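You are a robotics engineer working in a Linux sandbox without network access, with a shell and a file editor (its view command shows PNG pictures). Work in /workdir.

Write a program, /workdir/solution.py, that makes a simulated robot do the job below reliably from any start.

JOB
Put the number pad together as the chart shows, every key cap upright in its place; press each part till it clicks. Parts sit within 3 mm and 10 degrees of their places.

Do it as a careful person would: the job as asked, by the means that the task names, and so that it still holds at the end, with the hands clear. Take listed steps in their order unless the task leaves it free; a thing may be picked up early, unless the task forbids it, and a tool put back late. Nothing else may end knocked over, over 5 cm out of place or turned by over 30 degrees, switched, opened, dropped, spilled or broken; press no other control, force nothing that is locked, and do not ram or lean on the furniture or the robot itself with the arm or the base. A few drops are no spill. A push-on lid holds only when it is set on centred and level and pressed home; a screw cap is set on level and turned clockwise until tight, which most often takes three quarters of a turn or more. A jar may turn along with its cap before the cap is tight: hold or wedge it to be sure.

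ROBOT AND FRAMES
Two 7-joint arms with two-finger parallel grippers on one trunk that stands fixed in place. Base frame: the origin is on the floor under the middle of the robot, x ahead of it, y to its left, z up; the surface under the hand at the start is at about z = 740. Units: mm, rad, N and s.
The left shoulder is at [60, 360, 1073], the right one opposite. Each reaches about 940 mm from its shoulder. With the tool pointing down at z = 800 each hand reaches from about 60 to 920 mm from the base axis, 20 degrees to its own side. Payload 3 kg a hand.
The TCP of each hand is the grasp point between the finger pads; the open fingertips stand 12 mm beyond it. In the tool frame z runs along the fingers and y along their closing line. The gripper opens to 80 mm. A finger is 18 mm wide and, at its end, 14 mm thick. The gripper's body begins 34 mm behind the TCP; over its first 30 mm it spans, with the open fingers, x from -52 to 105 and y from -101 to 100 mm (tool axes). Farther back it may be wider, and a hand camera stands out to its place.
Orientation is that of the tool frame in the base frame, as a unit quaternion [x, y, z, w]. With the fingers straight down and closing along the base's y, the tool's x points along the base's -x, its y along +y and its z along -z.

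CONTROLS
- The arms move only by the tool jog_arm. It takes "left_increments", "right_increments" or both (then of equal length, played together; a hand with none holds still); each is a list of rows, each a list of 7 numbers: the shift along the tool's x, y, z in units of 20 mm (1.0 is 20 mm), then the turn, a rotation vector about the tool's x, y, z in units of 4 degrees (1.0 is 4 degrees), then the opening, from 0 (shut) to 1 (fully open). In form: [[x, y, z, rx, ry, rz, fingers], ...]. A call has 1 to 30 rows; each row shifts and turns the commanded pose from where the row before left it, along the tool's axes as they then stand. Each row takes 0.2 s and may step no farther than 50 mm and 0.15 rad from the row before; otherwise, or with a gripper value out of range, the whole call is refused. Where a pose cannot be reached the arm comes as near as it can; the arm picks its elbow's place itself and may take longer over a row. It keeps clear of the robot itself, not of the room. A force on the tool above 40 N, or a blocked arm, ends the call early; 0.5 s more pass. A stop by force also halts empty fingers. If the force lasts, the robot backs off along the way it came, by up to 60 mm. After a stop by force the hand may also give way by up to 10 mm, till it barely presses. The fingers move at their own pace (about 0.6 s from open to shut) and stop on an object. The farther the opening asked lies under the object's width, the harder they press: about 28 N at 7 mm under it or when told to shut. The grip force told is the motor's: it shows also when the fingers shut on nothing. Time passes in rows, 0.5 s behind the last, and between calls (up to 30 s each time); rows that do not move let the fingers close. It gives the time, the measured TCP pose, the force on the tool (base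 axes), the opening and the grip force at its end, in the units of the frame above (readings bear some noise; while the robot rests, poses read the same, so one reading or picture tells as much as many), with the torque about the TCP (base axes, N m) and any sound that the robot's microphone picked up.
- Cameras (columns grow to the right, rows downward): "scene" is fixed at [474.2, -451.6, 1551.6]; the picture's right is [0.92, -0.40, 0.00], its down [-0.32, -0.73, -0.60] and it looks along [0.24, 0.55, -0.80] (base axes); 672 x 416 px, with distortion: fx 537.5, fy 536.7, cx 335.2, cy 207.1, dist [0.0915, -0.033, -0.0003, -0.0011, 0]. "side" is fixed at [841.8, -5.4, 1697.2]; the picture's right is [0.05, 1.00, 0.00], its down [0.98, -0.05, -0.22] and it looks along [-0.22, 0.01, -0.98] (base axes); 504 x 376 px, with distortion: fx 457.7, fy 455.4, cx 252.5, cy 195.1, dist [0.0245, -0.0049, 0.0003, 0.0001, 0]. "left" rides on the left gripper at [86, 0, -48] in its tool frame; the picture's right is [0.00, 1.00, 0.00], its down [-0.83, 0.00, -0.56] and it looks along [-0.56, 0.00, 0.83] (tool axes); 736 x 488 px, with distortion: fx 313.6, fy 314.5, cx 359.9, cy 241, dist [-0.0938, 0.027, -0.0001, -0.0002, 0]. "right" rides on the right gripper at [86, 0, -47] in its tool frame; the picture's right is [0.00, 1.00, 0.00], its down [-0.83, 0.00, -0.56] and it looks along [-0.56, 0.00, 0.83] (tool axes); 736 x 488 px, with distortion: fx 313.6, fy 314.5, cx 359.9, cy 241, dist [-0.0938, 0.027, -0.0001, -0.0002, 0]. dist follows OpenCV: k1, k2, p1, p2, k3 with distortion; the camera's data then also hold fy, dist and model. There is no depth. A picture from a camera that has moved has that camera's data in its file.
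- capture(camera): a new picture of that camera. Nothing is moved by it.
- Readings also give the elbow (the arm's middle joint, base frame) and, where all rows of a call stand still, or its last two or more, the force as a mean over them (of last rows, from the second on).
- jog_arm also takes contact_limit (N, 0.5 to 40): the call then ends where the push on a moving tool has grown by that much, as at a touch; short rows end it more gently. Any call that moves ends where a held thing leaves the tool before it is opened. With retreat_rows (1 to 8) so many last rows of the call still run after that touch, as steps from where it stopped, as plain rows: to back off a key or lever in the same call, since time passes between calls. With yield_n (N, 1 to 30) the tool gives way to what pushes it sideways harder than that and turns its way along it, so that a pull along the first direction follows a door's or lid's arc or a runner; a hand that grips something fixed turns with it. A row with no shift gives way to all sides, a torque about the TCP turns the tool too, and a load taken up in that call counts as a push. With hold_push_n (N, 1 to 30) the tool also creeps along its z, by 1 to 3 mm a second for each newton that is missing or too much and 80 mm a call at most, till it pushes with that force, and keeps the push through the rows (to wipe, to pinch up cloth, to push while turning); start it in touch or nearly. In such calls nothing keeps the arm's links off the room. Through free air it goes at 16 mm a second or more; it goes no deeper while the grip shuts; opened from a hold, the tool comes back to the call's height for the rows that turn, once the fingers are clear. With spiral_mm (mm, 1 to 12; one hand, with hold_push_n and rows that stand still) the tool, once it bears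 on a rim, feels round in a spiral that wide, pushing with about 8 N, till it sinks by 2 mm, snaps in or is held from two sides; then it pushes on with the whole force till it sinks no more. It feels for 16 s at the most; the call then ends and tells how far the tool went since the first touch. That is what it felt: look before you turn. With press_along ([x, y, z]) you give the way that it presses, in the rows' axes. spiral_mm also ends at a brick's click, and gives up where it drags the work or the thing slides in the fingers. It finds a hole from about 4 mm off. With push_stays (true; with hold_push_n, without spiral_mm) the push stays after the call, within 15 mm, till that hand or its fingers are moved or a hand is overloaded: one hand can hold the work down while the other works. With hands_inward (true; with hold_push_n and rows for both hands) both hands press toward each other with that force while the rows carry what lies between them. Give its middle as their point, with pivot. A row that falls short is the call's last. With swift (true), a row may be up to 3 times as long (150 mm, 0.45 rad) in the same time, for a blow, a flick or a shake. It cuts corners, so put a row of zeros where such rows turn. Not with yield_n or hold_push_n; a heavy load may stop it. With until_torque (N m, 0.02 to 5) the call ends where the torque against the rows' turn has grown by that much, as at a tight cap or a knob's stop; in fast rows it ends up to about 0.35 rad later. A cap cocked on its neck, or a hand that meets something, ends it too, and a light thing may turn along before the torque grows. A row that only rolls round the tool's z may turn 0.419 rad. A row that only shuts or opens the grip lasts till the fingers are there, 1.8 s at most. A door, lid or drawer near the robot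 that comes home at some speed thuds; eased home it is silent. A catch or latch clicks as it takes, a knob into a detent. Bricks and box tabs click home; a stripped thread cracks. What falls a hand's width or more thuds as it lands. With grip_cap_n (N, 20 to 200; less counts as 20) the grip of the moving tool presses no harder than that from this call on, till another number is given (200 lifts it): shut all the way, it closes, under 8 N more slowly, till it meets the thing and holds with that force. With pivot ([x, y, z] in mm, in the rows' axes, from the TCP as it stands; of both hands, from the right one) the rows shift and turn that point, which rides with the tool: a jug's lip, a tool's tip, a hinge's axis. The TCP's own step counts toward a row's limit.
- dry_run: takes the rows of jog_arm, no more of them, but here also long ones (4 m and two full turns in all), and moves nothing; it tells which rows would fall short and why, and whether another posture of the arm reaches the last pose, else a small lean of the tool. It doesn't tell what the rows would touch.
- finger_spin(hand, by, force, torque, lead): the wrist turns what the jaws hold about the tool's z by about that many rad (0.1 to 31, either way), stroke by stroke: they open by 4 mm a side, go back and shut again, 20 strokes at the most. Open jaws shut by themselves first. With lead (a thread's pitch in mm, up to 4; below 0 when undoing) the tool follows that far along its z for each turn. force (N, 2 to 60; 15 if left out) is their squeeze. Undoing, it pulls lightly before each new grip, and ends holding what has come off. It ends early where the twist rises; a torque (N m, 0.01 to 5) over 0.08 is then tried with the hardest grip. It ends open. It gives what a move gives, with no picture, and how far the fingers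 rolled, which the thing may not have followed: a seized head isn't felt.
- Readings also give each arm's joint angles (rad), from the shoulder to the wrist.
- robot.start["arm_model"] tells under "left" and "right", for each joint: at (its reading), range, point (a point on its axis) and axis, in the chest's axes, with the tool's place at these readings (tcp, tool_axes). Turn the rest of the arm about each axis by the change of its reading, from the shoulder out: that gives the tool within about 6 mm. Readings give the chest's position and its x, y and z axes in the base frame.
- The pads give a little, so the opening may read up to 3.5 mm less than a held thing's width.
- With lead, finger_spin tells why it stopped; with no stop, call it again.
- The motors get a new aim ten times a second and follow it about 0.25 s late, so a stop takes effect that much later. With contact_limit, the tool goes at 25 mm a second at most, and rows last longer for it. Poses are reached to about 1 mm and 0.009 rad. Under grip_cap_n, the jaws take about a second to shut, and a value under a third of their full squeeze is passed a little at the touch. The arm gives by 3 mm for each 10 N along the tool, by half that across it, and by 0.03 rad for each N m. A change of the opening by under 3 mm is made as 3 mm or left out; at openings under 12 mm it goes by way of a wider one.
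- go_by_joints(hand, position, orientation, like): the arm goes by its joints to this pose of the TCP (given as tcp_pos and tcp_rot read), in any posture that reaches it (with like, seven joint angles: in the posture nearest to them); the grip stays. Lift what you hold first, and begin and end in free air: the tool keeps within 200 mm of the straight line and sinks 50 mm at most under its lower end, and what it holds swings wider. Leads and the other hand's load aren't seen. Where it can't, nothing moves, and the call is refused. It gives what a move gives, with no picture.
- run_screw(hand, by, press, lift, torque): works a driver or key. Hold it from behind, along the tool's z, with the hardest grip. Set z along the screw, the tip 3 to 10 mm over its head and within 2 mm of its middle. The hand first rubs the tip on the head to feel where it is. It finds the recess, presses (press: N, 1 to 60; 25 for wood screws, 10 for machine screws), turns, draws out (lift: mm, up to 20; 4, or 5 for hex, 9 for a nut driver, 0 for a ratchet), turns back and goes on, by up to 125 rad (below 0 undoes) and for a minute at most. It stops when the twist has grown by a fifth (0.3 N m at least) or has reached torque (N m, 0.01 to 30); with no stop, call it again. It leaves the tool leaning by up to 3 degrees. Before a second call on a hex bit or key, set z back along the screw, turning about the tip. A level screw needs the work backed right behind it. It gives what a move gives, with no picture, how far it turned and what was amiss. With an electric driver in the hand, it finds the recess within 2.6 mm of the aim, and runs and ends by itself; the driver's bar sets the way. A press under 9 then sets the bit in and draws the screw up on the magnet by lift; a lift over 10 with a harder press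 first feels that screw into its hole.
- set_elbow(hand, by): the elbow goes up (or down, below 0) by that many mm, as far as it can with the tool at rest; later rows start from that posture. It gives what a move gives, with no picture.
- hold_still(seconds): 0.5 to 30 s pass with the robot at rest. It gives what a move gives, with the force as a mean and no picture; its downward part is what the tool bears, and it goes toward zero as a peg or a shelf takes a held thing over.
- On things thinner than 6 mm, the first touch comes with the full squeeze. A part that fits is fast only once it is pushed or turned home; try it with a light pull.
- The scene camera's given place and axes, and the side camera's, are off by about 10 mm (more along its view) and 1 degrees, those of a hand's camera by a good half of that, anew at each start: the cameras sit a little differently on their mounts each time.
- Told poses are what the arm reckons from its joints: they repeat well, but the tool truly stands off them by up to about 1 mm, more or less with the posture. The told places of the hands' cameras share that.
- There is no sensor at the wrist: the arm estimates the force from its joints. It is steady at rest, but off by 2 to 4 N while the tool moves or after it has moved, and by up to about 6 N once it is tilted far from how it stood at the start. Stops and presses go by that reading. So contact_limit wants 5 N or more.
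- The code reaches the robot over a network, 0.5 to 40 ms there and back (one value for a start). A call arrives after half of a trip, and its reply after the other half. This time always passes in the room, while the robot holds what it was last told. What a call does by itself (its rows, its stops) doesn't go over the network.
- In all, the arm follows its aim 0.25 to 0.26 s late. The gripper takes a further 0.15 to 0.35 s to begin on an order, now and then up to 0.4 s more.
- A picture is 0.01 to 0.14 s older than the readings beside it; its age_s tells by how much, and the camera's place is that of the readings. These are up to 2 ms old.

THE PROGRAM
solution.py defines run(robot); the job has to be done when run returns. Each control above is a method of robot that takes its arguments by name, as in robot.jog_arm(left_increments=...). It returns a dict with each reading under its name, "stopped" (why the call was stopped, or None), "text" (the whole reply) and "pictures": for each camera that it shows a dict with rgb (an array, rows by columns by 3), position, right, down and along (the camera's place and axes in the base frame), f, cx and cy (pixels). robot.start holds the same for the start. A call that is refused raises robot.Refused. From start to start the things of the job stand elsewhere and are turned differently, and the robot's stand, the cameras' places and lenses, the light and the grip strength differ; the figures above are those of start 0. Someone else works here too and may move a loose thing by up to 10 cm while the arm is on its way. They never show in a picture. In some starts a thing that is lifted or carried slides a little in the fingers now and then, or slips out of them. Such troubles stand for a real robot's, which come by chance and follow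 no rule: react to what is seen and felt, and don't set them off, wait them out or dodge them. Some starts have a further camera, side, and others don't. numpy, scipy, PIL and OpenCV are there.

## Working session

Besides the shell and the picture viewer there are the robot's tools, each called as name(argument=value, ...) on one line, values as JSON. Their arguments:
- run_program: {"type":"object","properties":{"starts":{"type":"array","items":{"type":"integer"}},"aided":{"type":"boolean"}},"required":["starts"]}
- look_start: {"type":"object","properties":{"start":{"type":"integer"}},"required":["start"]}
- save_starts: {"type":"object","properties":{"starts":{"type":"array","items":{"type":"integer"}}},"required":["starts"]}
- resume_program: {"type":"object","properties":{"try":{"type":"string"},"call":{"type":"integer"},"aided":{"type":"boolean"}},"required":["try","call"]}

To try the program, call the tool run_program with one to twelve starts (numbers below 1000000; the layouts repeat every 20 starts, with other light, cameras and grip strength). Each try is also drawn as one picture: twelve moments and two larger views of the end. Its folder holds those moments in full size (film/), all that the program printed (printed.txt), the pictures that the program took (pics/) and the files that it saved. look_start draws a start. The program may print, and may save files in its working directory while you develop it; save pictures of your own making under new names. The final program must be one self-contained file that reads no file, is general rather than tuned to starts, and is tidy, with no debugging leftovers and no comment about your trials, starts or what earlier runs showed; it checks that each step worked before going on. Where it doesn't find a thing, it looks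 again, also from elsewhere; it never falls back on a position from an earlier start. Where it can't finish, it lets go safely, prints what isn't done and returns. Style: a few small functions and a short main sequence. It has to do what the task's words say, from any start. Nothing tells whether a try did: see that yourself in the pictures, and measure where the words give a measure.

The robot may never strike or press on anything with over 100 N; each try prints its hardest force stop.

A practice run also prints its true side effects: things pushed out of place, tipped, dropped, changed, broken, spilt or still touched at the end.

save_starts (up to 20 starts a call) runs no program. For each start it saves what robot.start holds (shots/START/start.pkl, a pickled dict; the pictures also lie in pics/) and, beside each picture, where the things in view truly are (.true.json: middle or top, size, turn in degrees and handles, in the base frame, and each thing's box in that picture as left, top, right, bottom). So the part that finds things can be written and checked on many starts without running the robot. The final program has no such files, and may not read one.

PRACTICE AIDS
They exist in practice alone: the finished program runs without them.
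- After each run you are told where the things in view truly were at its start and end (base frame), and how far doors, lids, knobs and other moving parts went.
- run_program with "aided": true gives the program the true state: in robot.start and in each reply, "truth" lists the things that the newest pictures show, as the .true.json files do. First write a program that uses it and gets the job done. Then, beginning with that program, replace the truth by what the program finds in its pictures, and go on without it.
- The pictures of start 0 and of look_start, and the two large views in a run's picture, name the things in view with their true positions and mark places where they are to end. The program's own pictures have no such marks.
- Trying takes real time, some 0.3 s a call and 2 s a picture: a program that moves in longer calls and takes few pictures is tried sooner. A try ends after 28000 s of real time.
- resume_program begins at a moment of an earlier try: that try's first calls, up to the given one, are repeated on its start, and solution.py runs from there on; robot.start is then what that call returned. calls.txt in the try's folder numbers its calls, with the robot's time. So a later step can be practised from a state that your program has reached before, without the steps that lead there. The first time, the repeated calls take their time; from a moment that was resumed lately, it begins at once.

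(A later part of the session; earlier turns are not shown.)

run_program(starts=[1,2,3,4,5,6])

```text
start 1: the program crashed; ended at 55 s after 49 calls; force stops 0; side effects: none; picture: runs/014_start1/film.png
truly, at the start (base frame, mm): penlight cell middle [849.0, 135.0, 757.0], turned -90.0 degrees; cell cover middle [849.0, -135.0, 755.0], turned -86.0 degrees; key cap middle [672.0, 168.0, 755.0], turned -92.0 degrees; key cap middle [789.0, -157.0, 755.0], turned -68.0 degrees; key cap middle [674.0, 222.0, 755.0], turned -68.0 degrees; key cap middle [787.0, 226.0, 755.0], turned -85.0 degrees; key cap middle [728.0, 113.0, 755.0], turned -89.0 degrees; key cap middle [734.0, -100.0, 755.0], turned 6.0 degrees; key cap middle [673.0, 110.0, 755.0], turned -101.0 degrees; key cap middle [729.0, 227.0, 755.0], turned -82.0 degrees; key cap middle [730.0, 169.0, 755.0], turned -112.0 degrees; key cap middle [729.0, -216.0, 755.0], turned -10.0 degrees; key cap middle [673.0, -216.0, 755.0], turned -75.0 degrees; key cap middle [790.0, -215.0, 755.0], turned -108.0 degrees; key cap middle [731.0, -157.0, 755.0], turned -74.0 degrees; wide key cap middle [790.0, 111.0, 755.0], turned -109.0 degrees
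truly, at the end (base frame, mm): penlight cell middle [849.0, 135.0, 757.0], turned -90.0 degrees; cell cover middle [849.0, -135.0, 755.0], turned -86.0 degrees; key cap middle [672.0, 168.0, 755.0], turned -92.0 degrees; key cap middle [789.0, -157.0, 755.0], turned -68.0 degrees; key cap middle [674.0, 222.0, 755.0], turned -68.0 degrees; key cap middle [787.0, 226.0, 755.0], turned -85.0 degrees; key cap middle [728.0, 113.0, 755.0], turned -89.0 degrees; key cap middle [734.0, -100.0, 755.0], turned 6.0 degrees; key cap middle [673.0, 110.0, 755.0], turned -101.0 degrees; key cap middle [729.0, 227.0, 755.0], turned -82.0 degrees; key cap middle [730.0, 169.0, 755.0], turned -112.0 degrees; key cap middle [729.0, -216.0, 755.0], turned -10.0 degrees; key cap middle [673.0, -216.0, 755.0], turned -75.0 degrees; key cap middle [790.0, -215.0, 755.0], turned -108.0 degrees; key cap middle [731.0, -157.0, 755.0], turned -74.0 degrees; wide key cap middle [790.0, 111.0, 755.0], turned -109.0 degrees
float64(1.3)), ([790.4, -214.2], np.float64(1.2))]
   . r [817.9, -159.2, 834.5] [-0. -0.  0.] err [-0.3  0.2 -0.3] F [0.9, -1.3, -1.6] gap 79.8 0.0 t 31.6 
   # picture 11 survey
[([847.7, -135.0], np.float64(1.3)), ([729.2, -216.0], np.float64(2.1)), ([733.0, -100.6], np.float64(1.9)), ([730.9, -157.6], np.float64(2.4)), ([790.2, -214.5], np.float64(1.8)), ([788.8, -157.1], np.float64(2.0))]
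   . r [867.6, -169.2, 837.7] [-0.  8. -8.] err [0.7 1.  0.7] F [1.6, 0.3, -0.3] gap 79.8 0.2 t 33.5 
   # picture 12 survey
[([849.5, -134.6], np.float64(1.7)), ([791.5, -214.3], np.float64(2.4))]
   . r [500.9, -340.8, 980.8] [-0.  0.  0.] err [ 0.9 -0.8  0.8] F [0.4, 0.2, -0.4] gap 79.8 0.1 t 37.5 
   . l [747.5, 5.6, 897.6] [-0. -0.  0.] err [-0.8 -0.4 -0.3] F [0.4, 2.6, -1.5] gap 80.1 0.1 t 40.8 
   # picture 13 cal
   . l [757.2, 2.2, 857.8] [0. 0. 0.] err [0.6 0.8 0.7] F [0.2, 0.3, 0.0] gap 80.1 0.0 t 41.9 
   # picture 14 cal
   . l [746.8, 11.2, 870.8] [35. -0.  0.] err [-0.1 -1.   0.1] F [-0.5, 1.6, 0.1] gap 80.1 0.1 t 43.7 
   # picture 15 cal
   . l [690.3, 1.1, 876.7] [ -0.  -0. -28.] err [-0.1 -0.3 -0.5] F [0.9, 0.6, -1.5] gap 80.1 0.0 t 45.8 
   # picture 16 cal
   . l [746.5, -13.0, 866.0] [-45.   0.   0.] err [ 0.2  0.3 -0.2] F [0.2, 0.0, 0.3] gap 80.1 0.1 t 48.1 
   # picture 17 cal
   . l [731.3, -21.8, 862.3] [-90.   0.   0.] err [-0.2 -0.2  0.6] F [1.3, 0.7, -0.4] gap 80.1 0.0 t 50.3 
   # picture 18 cal
   . l [731.9, 38.1, 879.1] [-90.  -0. -25.] err [ 0.4  1.  -0.1] F [0.5, -1.6, 0.1] gap 80.1 0.1 t 51.8 
   # picture 19 cal
free fit left [ 2.61 -2.93 -9.28] [-0.86  0.17  0.85] [729.78   5.19 749.87] 0.4535155867914712
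   . l [719.8, 115.0, 910.5] [ 0. -0. -0.] err [-0.1 -0.2 -0.5] F [0.9, 0.5, -0.9] gap 80.1 0.1 t 55.4 
   # picture 20 cal
Traceback (most recent call last):
  File "solution.py", line 736, in run
    TAG[0] = 'cal'; calibrate(arm, [np.median(guesses[:3], axis=0)] + guesses)
                    ~~~~~~~~~^^^^^^^^^^^^^^^^^^^^^^^^^^^^^^^^^^^^^^^^^^^^^^^^^
  File "solution.py", line 692, in calibrate
    mat_z = feel_mat(arm, look_at(arm, carry(arm.pad, [0, 110 * arm.sign, 0]), 230))
  File "solution.py", line 674, in feel_mat
    raise Trouble("the mat could not be felt")
<run_path>.Trouble: the mat could not be felt

start 2: the program crashed; ended at 54 s after 49 calls; force stops 0; side effects: none; picture: runs/014_start2/film.png
truly, at the start (base frame, mm): penlight cell middle [849.0, 135.0, 757.0], turned -90.0 degrees; cell cover middle [849.0, -135.0, 755.0], turned -86.0 degrees; key cap middle [672.0, 168.0, 755.0], turned -92.0 degrees; key cap middle [789.0, -157.0, 755.0], turned -68.0 degrees; key cap middle [674.0, 222.0, 755.0], turned -68.0 degrees; key cap middle [787.0, 226.0, 755.0], turned -85.0 degrees; key cap middle [728.0, 113.0, 755.0], turned -89.0 degrees; key cap middle [733.0, -100.0, 755.0], turned 6.0 degrees; key cap middle [673.0, 110.0, 755.0], turned -101.0 degrees; key cap middle [729.0, 227.0, 755.0], turned -82.0 degrees; key cap middle [730.0, 169.0, 755.0], turned -112.0 degrees; key cap middle [729.0, -216.0, 755.0], turned -10.0 degrees; key cap middle [673.0, -216.0, 755.0], turned -75.0 degrees; key cap middle [790.0, -215.0, 755.0], turned -108.0 degrees; key cap middle [731.0, -157.0, 755.0], turned -74.0 degrees; wide key cap middle [790.0, 111.0, 755.0], turned -109.0 degrees
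truly, at the end (base frame, mm): penlight cell middle [849.0, 135.0, 757.0], turned -90.0 degrees; cell cover middle [849.0, -135.0, 755.0], turned -86.0 degrees; key cap middle [672.0, 168.0, 755.0], turned -92.0 degrees; key cap middle [789.0, -157.0, 755.0], turned -68.0 degrees; key cap middle [674.0, 222.0, 755.0], turned -68.0 degrees; key cap middle [787.0, 226.0, 755.0], turned -85.0 degrees; key cap middle [728.0, 113.0, 755.0], turned -89.0 degrees; key cap middle [733.0, -100.0, 755.0], turned 6.0 degrees; key cap middle [673.0, 110.0, 755.0], turned -101.0 degrees; key cap middle [729.0, 227.0, 755.0], turned -82.0 degrees; key cap middle [730.0, 169.0, 755.0], turned -112.0 degrees; key cap middle [729.0, -216.0, 755.0], turned -10.0 degrees; key cap middle [673.0, -216.0, 755.0], turned -75.0 degrees; key cap middle [790.0, -215.0, 755.0], turned -108.0 degrees; key cap middle [731.0, -157.0, 755.0], turned -74.0 degrees; wide key cap middle [790.0, 111.0, 755.0], turned -109.0 degrees
6.2], np.float64(1.8)), ([732.0, -99.9], np.float64(1.7)), ([730.3, -157.6], np.float64(2.0)), ([788.5, -156.5], np.float64(1.3)), ([790.3, -214.2], np.float64(1.2))]
   . r [819.3, -159.5, 833.7] [ 0. -0.  0.] err [ 0.3 -0.1 -0.7] F [0.6, -1.3, -0.3] gap 79.9 0.1 t 31.2 
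   # picture 11 survey
[([848.2, -134.6], np.float64(1.3)), ([732.3, -101.0], np.float64(2.0)), ([790.9, -215.2], np.float64(1.8)), ([789.0, -157.6], np.float64(2.0))]
   . r [867.8, -169.9, 837.1] [-0.  8. -8.] err [ 0.  -0.3  0.5] F [-0.5, 0.3, -0.8] gap 79.9 0.0 t 32.4 
   # picture 12 survey
[([847.7, -135.5], np.float64(1.8))]
   . r [499.0, -339.7, 979.5] [-0.  0. -0.] err [-1.   0.3 -0.5] F [1.3, 0.4, 0.4] gap 79.9 0.1 t 35.6 
   . l [746.8, 5.2, 896.8] [0. 0. 0.] err [ 0.3  0.5 -1.1] F [1.4, 0.1, -0.3] gap 79.9 0.0 t 38.9 
   # picture 13 cal
   . l [755.0, 3.3, 856.9] [0. 0. 0.] err [-0.8 -0.5 -0.2] F [1.6, -0.9, 2.4] gap 79.9 0.1 t 40.1 
   # picture 14 cal
   . l [746.1, 14.1, 870.5] [35. -0.  0.] err [ 0.  -0.5 -0.2] F [0.3, 0.0, 1.4] gap 79.9 0.0 t 42.0 
   # picture 15 cal
   . l [689.5, 4.4, 877.6] [ -0.  -0. -28.] err [0.  0.6 0.4] F [0.9, -0.1, 0.8] gap 79.9 0.0 t 44.1 
   # picture 16 cal
   . l [746.0, -10.8, 865.4] [-45.  -0.   0.] err [ 0.5  0.2 -0.8] F [-0.3, -0.4, 1.0] gap 79.9 0.1 t 46.5 
   # picture 17 cal
   . l [730.7, -19.2, 862.1] [-90.   0.  -0.] err [0.  0.  0.4] F [1.6, -0.8, 0.7] gap 79.9 0.2 t 48.6 
   # picture 18 cal
   . l [730.8, 39.6, 879.4] [-90.  -0. -25.] err [0.1 0.1 0.2] F [0.6, -0.3, 0.2] gap 79.9 0.1 t 50.4 
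   # picture 19 cal
free fit left [-0.74  1.97 -7.76] [ 0.1   0.56 -0.45] [730.39   4.24 750.59] 0.324744935433374
   . l [719.4, 114.2, 911.9] [0. 0. 0.] err [-0.1 -0.   0.2] F [0.0, -0.2, 0.0] gap 79.9 0.0 t 54.0 
   # picture 20 cal
Traceback (most recent call last):
  File "solution.py", line 736, in run
    TAG[0] = 'cal'; calibrate(arm, [np.median(guesses[:3], axis=0)] + guesses)
                    ~~~~~~~~~^^^^^^^^^^^^^^^^^^^^^^^^^^^^^^^^^^^^^^^^^^^^^^^^^
  File "solution.py", line 692, in calibrate
    mat_z = feel_mat(arm, look_at(arm, carry(arm.pad, [0, 110 * arm.sign, 0]), 230))
  File "solution.py", line 674, in feel_mat
    raise Trouble("the mat could not be felt")
<run_path>.Trouble: the mat could not be felt

start 3: the program crashed; ended at 57 s after 51 calls; force stops 0; side effects: none; picture: runs/014_start3/film.png
truly, at the start (base frame, mm): penlight cell middle [849.0, 135.0, 757.0], turned -90.0 degrees; cell cover middle [849.0, -135.0, 755.0], turned -86.0 degrees; key cap middle [672.0, 168.0, 755.0], turned -92.0 degrees; key cap middle [789.0, -157.0, 755.0], turned -68.0 degrees; key cap middle [674.0, 222.0, 755.0], turned -68.0 degrees; key cap middle [787.0, 226.0, 755.0], turned -85.0 degrees; key cap middle [728.0, 113.0, 755.0], turned -89.0 degrees; key cap middle [733.0, -100.0, 755.0], turned 6.0 degrees; key cap middle [673.0, 110.0, 755.0], turned -101.0 degrees; key cap middle [729.0, 227.0, 755.0], turned -82.0 degrees; key cap middle [730.0, 169.0, 755.0], turned -112.0 degrees; key cap middle [729.0, -216.0, 755.0], turned -10.0 degrees; key cap middle [673.0, -216.0, 755.0], turned -75.0 degrees; key cap middle [790.0, -215.0, 755.0], turned -108.0 degrees; key cap middle [731.0, -157.0, 755.0], turned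 -74.0 degrees; wide key cap middle [790.0, 111.0, 755.0], turned -109.0 degrees
truly, at the end (base frame, mm): penlight cell middle [849.0, 135.0, 757.0], turned -90.0 degrees; cell cover middle [849.0, -135.0, 755.0], turned -86.0 degrees; key cap middle [672.0, 168.0, 755.0], turned -92.0 degrees; key cap middle [789.0, -157.0, 755.0], turned -68.0 degrees; key cap middle [674.0, 222.0, 755.0], turned -68.0 degrees; key cap middle [787.0, 226.0, 755.0], turned -85.0 degrees; key cap middle [728.0, 113.0, 755.0], turned -89.0 degrees; key cap middle [805.0, -113.0, 755.0], turned -11.0 degrees; key cap middle [673.0, 110.0, 755.0], turned -101.0 degrees; key cap middle [729.0, 227.0, 755.0], turned -82.0 degrees; key cap middle [730.0, 169.0, 755.0], turned -112.0 degrees; key cap middle [729.0, -216.0, 755.0], turned -10.0 degrees; key cap middle [673.0, -216.0, 755.0], turned -75.0 degrees; key cap middle [790.0, -215.0, 755.0], turned -108.0 degrees; key cap middle [731.0, -157.0, 755.0], turned -74.0 degrees; wide key cap middle [790.0, 111.0, 755.0], turned -109.0 degrees
.1))]
   . r [815.4, -160.8, 835.1] [-0.  0.  0.] err [-0.6 -0.5  0.1] F [-0.9, 1.4, -2.1] gap 80.0 0.1 t 33.7 
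   # picture 12 survey
[([849.0, -135.5], np.float64(1.3)), ([729.0, -214.9], np.float64(2.0)), ([731.6, -156.4], np.float64(2.4)), ([790.1, -214.3], np.float64(1.7)), ([789.5, -156.8], np.float64(1.9)), ([805.1, -113.0], np.float64(1.6))]
   . r [864.6, -165.5, 837.8] [ 0.  4. -8.] err [-0.1  0.9 -0. ] F [0.1, 2.3, 0.5] gap 80.0 0.0 t 35.0 
   # picture 13 survey
[([849.5, -134.9], np.float64(1.7)), ([790.3, -213.8], np.float64(2.2)), ([805.3, -112.4], np.float64(2.0))]
   . r [499.6, -340.5, 980.3] [-0.  0. -0.] err [-0.4 -0.5  0.3] F [-1.0, 4.3, -0.9] gap 80.0 0.1 t 38.3 
   . l [740.6, 13.6, 897.5] [-0.  0.  0.] err [-1.   0.7 -0.4] F [0.6, -1.6, 0.5] gap 80.0 0.1 t 41.6 
   # picture 14 cal
   . l [756.9, 8.6, 857.2] [-0.  0.  0.] err [0.2 0.1 0.1] F [0.4, -0.4, 1.5] gap 80.0 0.0 t 42.8 
   # picture 15 cal
   . l [746.8, 19.1, 870.8] [35.  0.  0.] err [-0.2 -0.1  0.1] F [1.6, -1.7, -0.1] gap 80.0 0.1 t 44.8 
   # picture 16 cal
   . l [691.1, 8.4, 877.4] [ -0.   0. -28.] err [ 0.7 -0.1  0.2] F [0.4, -1.8, 1.2] gap 80.0 0.1 t 47.0 
   # picture 17 cal
   . l [746.1, -6.4, 865.0] [-45.  -0.   0.] err [-0.3 -0.1 -1.2] F [0.6, -0.3, 0.1] gap 80.0 0.0 t 49.5 
   # picture 18 cal
   . l [731.3, -14.1, 862.3] [-90.   0.   0.] err [-0.3  0.4  0.6] F [1.4, -1.0, -0.2] gap 80.0 0.2 t 51.7 
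   # picture 19 cal
   . l [732.2, 43.5, 879.1] [-90.  -0. -25.] err [ 0.6 -0.6 -0.1] F [-0.1, -0.4, 0.6] gap 80.0 0.1 t 53.4 
   # picture 20 cal
free fit left [-2.98 -0.18 -1.62] [ 0.31 -0.41  0.48] [729.39   4.78 750.9 ] 0.3731615723214532
   . l [719.4, 114.9, 912.2] [ 0.  0. -0.] err [0.1 0.1 0.2] F [1.1, -1.5, -0.4] gap 80.0 0.0 t 57.1 
   # picture 21 cal
Traceback (most recent call last):
  File "solution.py", line 736, in run
    TAG[0] = 'cal'; calibrate(arm, [np.median(guesses[:3], axis=0)] + guesses)
                    ~~~~~~~~~^^^^^^^^^^^^^^^^^^^^^^^^^^^^^^^^^^^^^^^^^^^^^^^^^
  File "solution.py", line 692, in calibrate
    mat_z = feel_mat(arm, look_at(arm, carry(arm.pad, [0, 110 * arm.sign, 0]), 230))
  File "solution.py", line 674, in feel_mat
    raise Trouble("the mat could not be felt")
<run_path>.Trouble: the mat could not be felt

start 4: the program crashed; ended at 56 s after 49 calls; force stops 0; side effects: none; picture: runs/014_start4/film.png
truly, at the start (base frame, mm): penlight cell middle [849.0, 135.0, 757.0], turned -90.0 degrees; cell cover middle [849.0, -135.0, 755.0], turned -86.0 degrees; key cap middle [672.0, 168.0, 755.0], turned -92.0 degrees; key cap middle [789.0, -157.0, 755.0], turned -68.0 degrees; key cap middle [674.0, 222.0, 755.0], turned -68.0 degrees; key cap middle [787.0, 226.0, 755.0], turned -85.0 degrees; key cap middle [728.0, 113.0, 755.0], turned -89.0 degrees; key cap middle [733.0, -100.0, 755.0], turned 6.0 degrees; key cap middle [673.0, 110.0, 755.0], turned -101.0 degrees; key cap middle [729.0, 227.0, 755.0], turned -82.0 degrees; key cap middle [730.0, 169.0, 755.0], turned -112.0 degrees; key cap middle [729.0, -216.0, 755.0], turned -10.0 degrees; key cap middle [673.0, -216.0, 755.0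], turned -75.0 degrees; key cap middle [790.0, -215.0, 755.0], turned -108.0 degrees; key cap middle [731.0, -157.0, 755.0], turned -74.0 degrees; wide key cap middle [790.0, 111.0, 755.0], turned -109.0 degrees
truly, at the end (base frame, mm): penlight cell middle [849.0, 135.0, 757.0], turned -90.0 degrees; cell cover middle [849.0, -135.0, 755.0], turned -86.0 degrees; key cap middle [672.0, 168.0, 755.0], turned -92.0 degrees; key cap middle [789.0, -157.0, 755.0], turned -68.0 degrees; key cap middle [674.0, 222.0, 755.0], turned -68.0 degrees; key cap middle [787.0, 226.0, 755.0], turned -85.0 degrees; key cap middle [728.0, 113.0, 755.0], turned -89.0 degrees; key cap middle [733.0, -100.0, 755.0], turned 6.0 degrees; key cap middle [673.0, 110.0, 755.0], turned -101.0 degrees; key cap middle [729.0, 227.0, 755.0], turned -82.0 degrees; key cap middle [730.0, 169.0, 755.0], turned -112.0 degrees; key cap middle [729.0, -216.0, 755.0], turned -10.0 degrees; key cap middle [673.0, -216.0, 755.0], turned -75.0 degrees; key cap middle [790.0, -215.0, 755.0], turned -108.0 degrees; key cap middle [731.0, -157.0, 755.0], turned -74.0 degrees; wide key cap middle [790.0, 111.0, 755.0], turned -109.0 degrees
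.0)), ([788.9, -157.3], np.float64(1.3)), ([790.0, -215.0], np.float64(1.2))]
   . r [816.8, -159.5, 835.1] [-0. -0.  0.] err [-0.1  0.6  0.4] F [-1.7, 0.5, -0.6] gap 80.0 0.2 t 32.5 
   # picture 11 survey
[([848.4, -135.3], np.float64(1.3)), ([728.7, -215.9], np.float64(2.0)), ([733.3, -100.0], np.float64(2.0)), ([730.9, -157.4], np.float64(2.3)), ([790.0, -214.8], np.float64(1.7)), ([788.9, -157.1], np.float64(2.0))]
   . r [865.8, -166.2, 837.0] [ 0.  4. -8.] err [ 0.2 -0.5 -0.5] F [-1.1, 0.5, -0.3] gap 80.0 0.0 t 33.8 
   # picture 12 survey
[([848.8, -135.3], np.float64(1.8))]
   . r [499.2, -338.7, 980.6] [-0. -0. -0.] err [-0.8  1.3  0.6] F [-0.5, -0.7, -0.7] gap 80.0 0.1 t 37.1 
   . l [740.4, 0.6, 896.8] [0. 0. 0.] err [-0.7 -0.3 -1.1] F [0.2, 2.1, -1.2] gap 80.0 0.0 t 40.5 
   # picture 13 cal
   . l [757.4, 6.5, 857.3] [0. 0. 0.] err [-0.   0.5  0.2] F [-1.8, 1.1, 1.5] gap 80.0 0.1 t 41.7 
   # picture 14 cal
   . l [747.8, 16.6, 871.3] [35.  0.  0.] err [ 0.1 -0.2  0.6] F [0.4, -0.9, 0.6] gap 80.0 0.1 t 43.5 
   # picture 15 cal
   . l [691.4, 6.3, 875.9] [ -0.   0. -28.] err [ 0.2  0.3 -1.3] F [0.1, 0.8, 0.7] gap 80.0 0.0 t 45.7 
   # picture 16 cal
   . l [747.1, -9.0, 867.1] [-45.  -0.   0.] err [-0.  -0.3  0.9] F [0.0, 0.8, -0.5] gap 80.0 0.1 t 48.1 
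   # picture 17 cal
   . l [731.8, -16.6, 860.7] [-90.   0.   0.] err [-0.5  0.4 -1. ] F [-0.5, 0.0, -1.0] gap 80.0 0.1 t 50.3 
   # picture 18 cal
   . l [732.6, 41.3, 880.4] [-90.   0. -25.] err [ 0.3 -0.4  1.2] F [-1.9, -0.1, -0.7] gap 80.0 0.1 t 51.9 
   # picture 19 cal
free fit left [-2.62 -2.46 -2.05] [-0.1   0.3   0.07] [729.48   4.46 750.37] 0.2966108506168604
   . l [718.1, 114.6, 910.8] [-0. -0.  0.] err [-0.5  0.1 -0.7] F [1.5, 1.4, -0.9] gap 80.0 0.0 t 55.5 
   # picture 20 cal
Traceback (most recent call last):
  File "solution.py", line 736, in run
    TAG[0] = 'cal'; calibrate(arm, [np.median(guesses[:3], axis=0)] + guesses)
                    ~~~~~~~~~^^^^^^^^^^^^^^^^^^^^^^^^^^^^^^^^^^^^^^^^^^^^^^^^^
  File "solution.py", line 692, in calibrate
    mat_z = feel_mat(arm, look_at(arm, carry(arm.pad, [0, 110 * arm.sign, 0]), 230))
  File "solution.py", line 674, in feel_mat
    raise Trouble("the mat could not be felt")
<run_path>.Trouble: the mat could not be felt

start 5: the program crashed; ended at 55 s after 49 calls; force stops 0; side effects: none; picture: runs/014_start5/film.png
truly, at the start (base frame, mm): penlight cell middle [849.0, 135.0, 757.0], turned -90.0 degrees; cell cover middle [849.0, -135.0, 755.0], turned -86.0 degrees; key cap middle [672.0, 168.0, 755.0], turned -92.0 degrees; key cap middle [789.0, -157.0, 755.0], turned -68.0 degrees; key cap middle [674.0, 222.0, 755.0], turned -68.0 degrees; key cap middle [787.0, 226.0, 755.0], turned -85.0 degrees; key cap middle [728.0, 113.0, 755.0], turned -89.0 degrees; key cap middle [733.0, -100.0, 755.0], turned 6.0 degrees; key cap middle [673.0, 110.0, 755.0], turned -101.0 degrees; key cap middle [729.0, 227.0, 755.0], turned -82.0 degrees; key cap middle [730.0, 169.0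, 755.0], turned -112.0 degrees; key cap middle [729.0, -216.0, 755.0], turned -10.0 degrees; key cap middle [673.0, -216.0, 755.0], turned -75.0 degrees; key cap middle [790.0, -215.0, 755.0], turned -108.0 degrees; key cap middle [731.0, -157.0, 755.0], turned -74.0 degrees; wide key cap middle [790.0, 111.0, 755.0], turned -109.0 degrees
truly, at the end (base frame, mm): penlight cell middle [849.0, 135.0, 757.0], turned -90.0 degrees; cell cover middle [849.0, -135.0, 755.0], turned -86.0 degrees; key cap middle [672.0, 168.0, 755.0], turned -92.0 degrees; key cap middle [789.0, -157.0, 755.0], turned -68.0 degrees; key cap middle [674.0, 222.0, 755.0], turned -68.0 degrees; key cap middle [787.0, 226.0, 755.0], turned -85.0 degrees; key cap middle [728.0, 113.0, 755.0], turned -89.0 degrees; key cap middle [733.0, -100.0, 755.0], turned 6.0 degrees; key cap middle [673.0, 110.0, 755.0], turned -101.0 degrees; key cap middle [729.0, 227.0, 755.0], turned -82.0 degrees; key cap middle [730.0, 169.0, 755.0], turned -112.0 degrees; key cap middle [729.0, -216.0, 755.0], turned -10.0 degrees; key cap middle [673.0, -216.0, 755.0], turned -75.0 degrees; key cap middle [790.0, -215.0, 755.0], turned -108.0 degrees; key cap middle [731.0, -157.0, 755.0], turned -74.0 degrees; wide key cap middle [790.0, 111.0, 755.0], turned -109.0 degrees
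-0.4 -0.2] F [1.3, 0.4, 1.5] gap 79.9 0.0 t 29.4 
   # picture 9 survey
[([673.6, -99.8], np.float64(1.8))]
   . r [757.0, -159.6, 834.5] [0. 0. 0.] err [ 1.  -0.5 -0.6] F [-1.4, 0.7, 0.1] gap 79.9 0.0 t 30.7 
   # picture 10 survey
[([849.2, -134.8], np.float64(0.9))]
   . r [815.6, -159.3, 835.0] [ 0. -0.  0.] err [-0.4  0.2 -0.1] F [1.0, 0.3, 0.8] gap 79.9 0.1 t 31.9 
   # picture 11 survey
[([848.9, -134.7], np.float64(1.3))]
   . r [864.5, -165.3, 838.3] [-0.  4. -8.] err [-0.2  0.1  0.4] F [0.4, 1.3, 1.6] gap 79.9 0.1 t 33.1 
   # picture 12 survey
[([849.1, -134.4], np.float64(1.8))]
   . r [500.4, -339.6, 980.2] [0. 0. 0.] err [0.4 0.4 0.2] F [0.5, 1.3, 0.7] gap 79.9 0.0 t 37.1 
   . l [741.0, 5.9, 897.2] [-0.  0.  0.] err [ 0.4 -0.1 -0.7] F [0.9, 0.3, -0.5] gap 79.9 0.0 t 40.4 
   # picture 13 cal
   . l [748.9, 9.4, 856.9] [-0.  0.  0.] err [ 0.9  0.4 -0.2] F [1.8, 1.3, 0.6] gap 79.9 0.1 t 41.5 
   # picture 14 cal
   . l [737.4, 19.9, 871.4] [35. -0. -0.] err [-0.9  0.1  0.7] F [1.8, 1.1, 0.2] gap 79.9 0.0 t 43.5 
   # picture 15 cal
   . l [682.1, 8.4, 876.7] [ -0.  -0. -28.] err [ 0.3 -0.6 -0.5] F [2.6, -0.8, 0.3] gap 79.9 0.0 t 45.7 
   # picture 16 cal
   . l [737.7, -5.3, 866.7] [-45.   0.  -0.] err [-0.   0.5  0.5] F [2.4, 1.7, -0.4] gap 79.9 0.0 t 48.1 
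   # picture 17 cal
   . l [723.3, -14.0, 861.6] [-90.  -0.   0.] err [ 0.4  0.  -0.1] F [2.2, 0.6, 0.2] gap 79.9 0.0 t 50.3 
   # picture 18 cal
   . l [723.2, 44.9, 878.8] [-90.  -0. -25.] err [ 0.3  0.2 -0.4] F [1.7, 0.0, 0.8] gap 79.9 0.1 t 51.8 
   # picture 19 cal
free fit left [-3.01  2.73 12.61] [-0.29 -0.1  -0.56] [729.66   5.06 750.29] 0.23127347772589438
   . l [719.1, 114.7, 911.3] [ 0.  0. -0.] err [-0.5 -0.4 -0.1] F [2.1, 1.6, -1.2] gap 79.9 0.1 t 55.4 
   # picture 20 cal
Traceback (most recent call last):
  File "solution.py", line 736, in run
    TAG[0] = 'cal'; calibrate(arm, [np.median(guesses[:3], axis=0)] + guesses)
                    ~~~~~~~~~^^^^^^^^^^^^^^^^^^^^^^^^^^^^^^^^^^^^^^^^^^^^^^^^^
  File "solution.py", line 692, in calibrate
    mat_z = feel_mat(arm, look_at(arm, carry(arm.pad, [0, 110 * arm.sign, 0]), 230))
  File "solution.py", line 674, in feel_mat
    raise Trouble("the mat could not be felt")
<run_path>.Trouble: the mat could not be felt

start 6: the program crashed; ended at 56 s after 49 calls; force stops 0; side effects: none; picture: runs/014_start6/film.png
truly, at the start (base frame, mm): penlight cell middle [849.0, 135.0, 757.0], turned -90.0 degrees; cell cover middle [849.0, -135.0, 755.0], turned -86.0 degrees; key cap middle [672.0, 168.0, 755.0], turned -92.0 degrees; key cap middle [789.0, -157.0, 755.0], turned -68.0 degrees; key cap middle [674.0, 222.0, 755.0], turned -68.0 degrees; key cap middle [787.0, 226.0, 755.0], turned -85.0 degrees; key cap middle [728.0, 113.0, 755.0], turned -89.0 degrees; key cap middle [733.0, -100.0, 755.0], turned 6.0 degrees; key cap middle [673.0, 110.0, 755.0], turned -101.0 degrees; key cap middle [729.0, 227.0, 755.0], turned -82.0 degrees; key cap middle [730.0, 169.0, 755.0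], turned -112.0 degrees; key cap middle [729.0, -216.0, 755.0], turned -10.0 degrees; key cap middle [673.0, -216.0, 755.0], turned -75.0 degrees; key cap middle [790.0, -215.0, 755.0], turned -108.0 degrees; key cap middle [731.0, -157.0, 755.0], turned -74.0 degrees; wide key cap middle [790.0, 111.0, 755.0], turned -109.0 degrees
truly, at the end (base frame, mm): penlight cell middle [849.0, 135.0, 757.0], turned -90.0 degrees; cell cover middle [849.0, -135.0, 755.0], turned -86.0 degrees; key cap middle [672.0, 168.0, 755.0], turned -92.0 degrees; key cap middle [789.0, -157.0, 755.0], turned -68.0 degrees; key cap middle [674.0, 222.0, 755.0], turned -68.0 degrees; key cap middle [787.0, 226.0, 755.0], turned -85.0 degrees; key cap middle [728.0, 113.0, 755.0], turned -89.0 degrees; key cap middle [733.0, -100.0, 755.0], turned 6.0 degrees; key cap middle [673.0, 110.0, 755.0], turned -101.0 degrees; key cap middle [729.0, 227.0, 755.0], turned -82.0 degrees; key cap middle [730.0, 169.0, 755.0], turned -112.0 degrees; key cap middle [729.0, -216.0, 755.0], turned -10.0 degrees; key cap middle [673.0, -216.0, 755.0], turned -75.0 degrees; key cap middle [790.0, -215.0, 755.0], turned -108.0 degrees; key cap middle [731.0, -157.0, 755.0], turned -74.0 degrees; wide key cap middle [790.0, 111.0, 755.0], turned -109.0 degrees
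float64(1.3)), ([790.1, -214.9], np.float64(1.2))]
   . r [816.3, -160.4, 834.0] [-0.  0.  0.] err [-0.3 -0.  -0.6] F [-0.1, -1.7, 1.1] gap 79.8 0.0 t 32.5 
   # picture 11 survey
[([848.7, -135.3], np.float64(1.3)), ([728.8, -215.5], np.float64(2.0)), ([733.7, -99.7], np.float64(1.9)), ([731.1, -156.9], np.float64(2.4)), ([790.0, -214.7], np.float64(1.7)), ([789.1, -156.9], np.float64(2.0))]
   . r [865.8, -165.4, 838.0] [ 0.  4. -8.] err [0.5 0.7 0.6] F [0.0, 0.5, 1.4] gap 79.8 0.1 t 33.9 
   # picture 12 survey
[([849.1, -135.1], np.float64(1.7)), ([790.4, -214.3], np.float64(2.2))]
   . r [500.6, -340.2, 980.1] [0. 0. 0.] err [ 0.6 -0.2  0.1] F [0.4, -1.2, 1.9] gap 79.8 0.0 t 37.9 
   . l [736.0, 4.6, 896.2] [0. 0. 0.] err [ 0.4  0.5 -1.7] F [-0.6, -1.4, -1.3] gap 80.0 0.0 t 41.0 
   # picture 13 cal
   . l [749.6, 4.8, 857.3] [0. 0. 0.] err [1.  0.3 0.2] F [-0.4, -1.2, -0.1] gap 80.0 0.1 t 42.2 
   # picture 14 cal
   . l [739.2, 15.4, 871.5] [35. -0. -0.] err [0.3 0.1 0.8] F [0.0, -1.2, -1.0] gap 80.0 0.1 t 44.0 
   # picture 15 cal
   . l [682.1, 4.3, 877.3] [  0.  -0. -28.] err [-0.2 -0.2  0.1] F [-2.5, -0.1, -2.7] gap 80.0 0.0 t 46.1 
   # picture 16 cal
   . l [737.8, -10.4, 865.8] [-45.   0.  -0.] err [-0.5 -0.2 -0.4] F [-1.7, -0.1, 0.3] gap 80.0 0.0 t 48.5 
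   # picture 17 cal
   . l [723.9, -18.4, 861.9] [-90.   0.   0.] err [0.4 0.1 0.2] F [0.2, -1.0, -1.3] gap 80.0 0.0 t 50.6 
   # picture 18 cal
   . l [723.6, 40.8, 878.9] [-90.  -0. -25.] err [ 0.1  0.6 -0.3] F [-0.3, 0.1, -0.1] gap 80.0 0.0 t 52.4 
   # picture 19 cal
free fit left [-0.27  5.01 -3.67] [-0.71  0.27 -0.42] [730.22   4.73 751.2 ] 0.20752215991040396
   . l [719.0, 114.3, 912.8] [-0.  0.  0.] err [ 0.3 -0.4  0.5] F [-0.9, 1.0, -1.3] gap 80.0 0.1 t 56.0 
   # picture 20 cal
Traceback (most recent call last):
  File "solution.py", line 736, in run
    TAG[0] = 'cal'; calibrate(arm, [np.median(guesses[:3], axis=0)] + guesses)
                    ~~~~~~~~~^^^^^^^^^^^^^^^^^^^^^^^^^^^^^^^^^^^^^^^^^^^^^^^^^
  File "solution.py", line 692, in calibrate
    mat_z = feel_mat(arm, look_at(arm, carry(arm.pad, [0, 110 * arm.sign, 0]), 230))
  File "solution.py", line 674, in feel_mat
    raise Trouble("the mat could not be felt")
<run_path>.Trouble: the mat could not be felt
```

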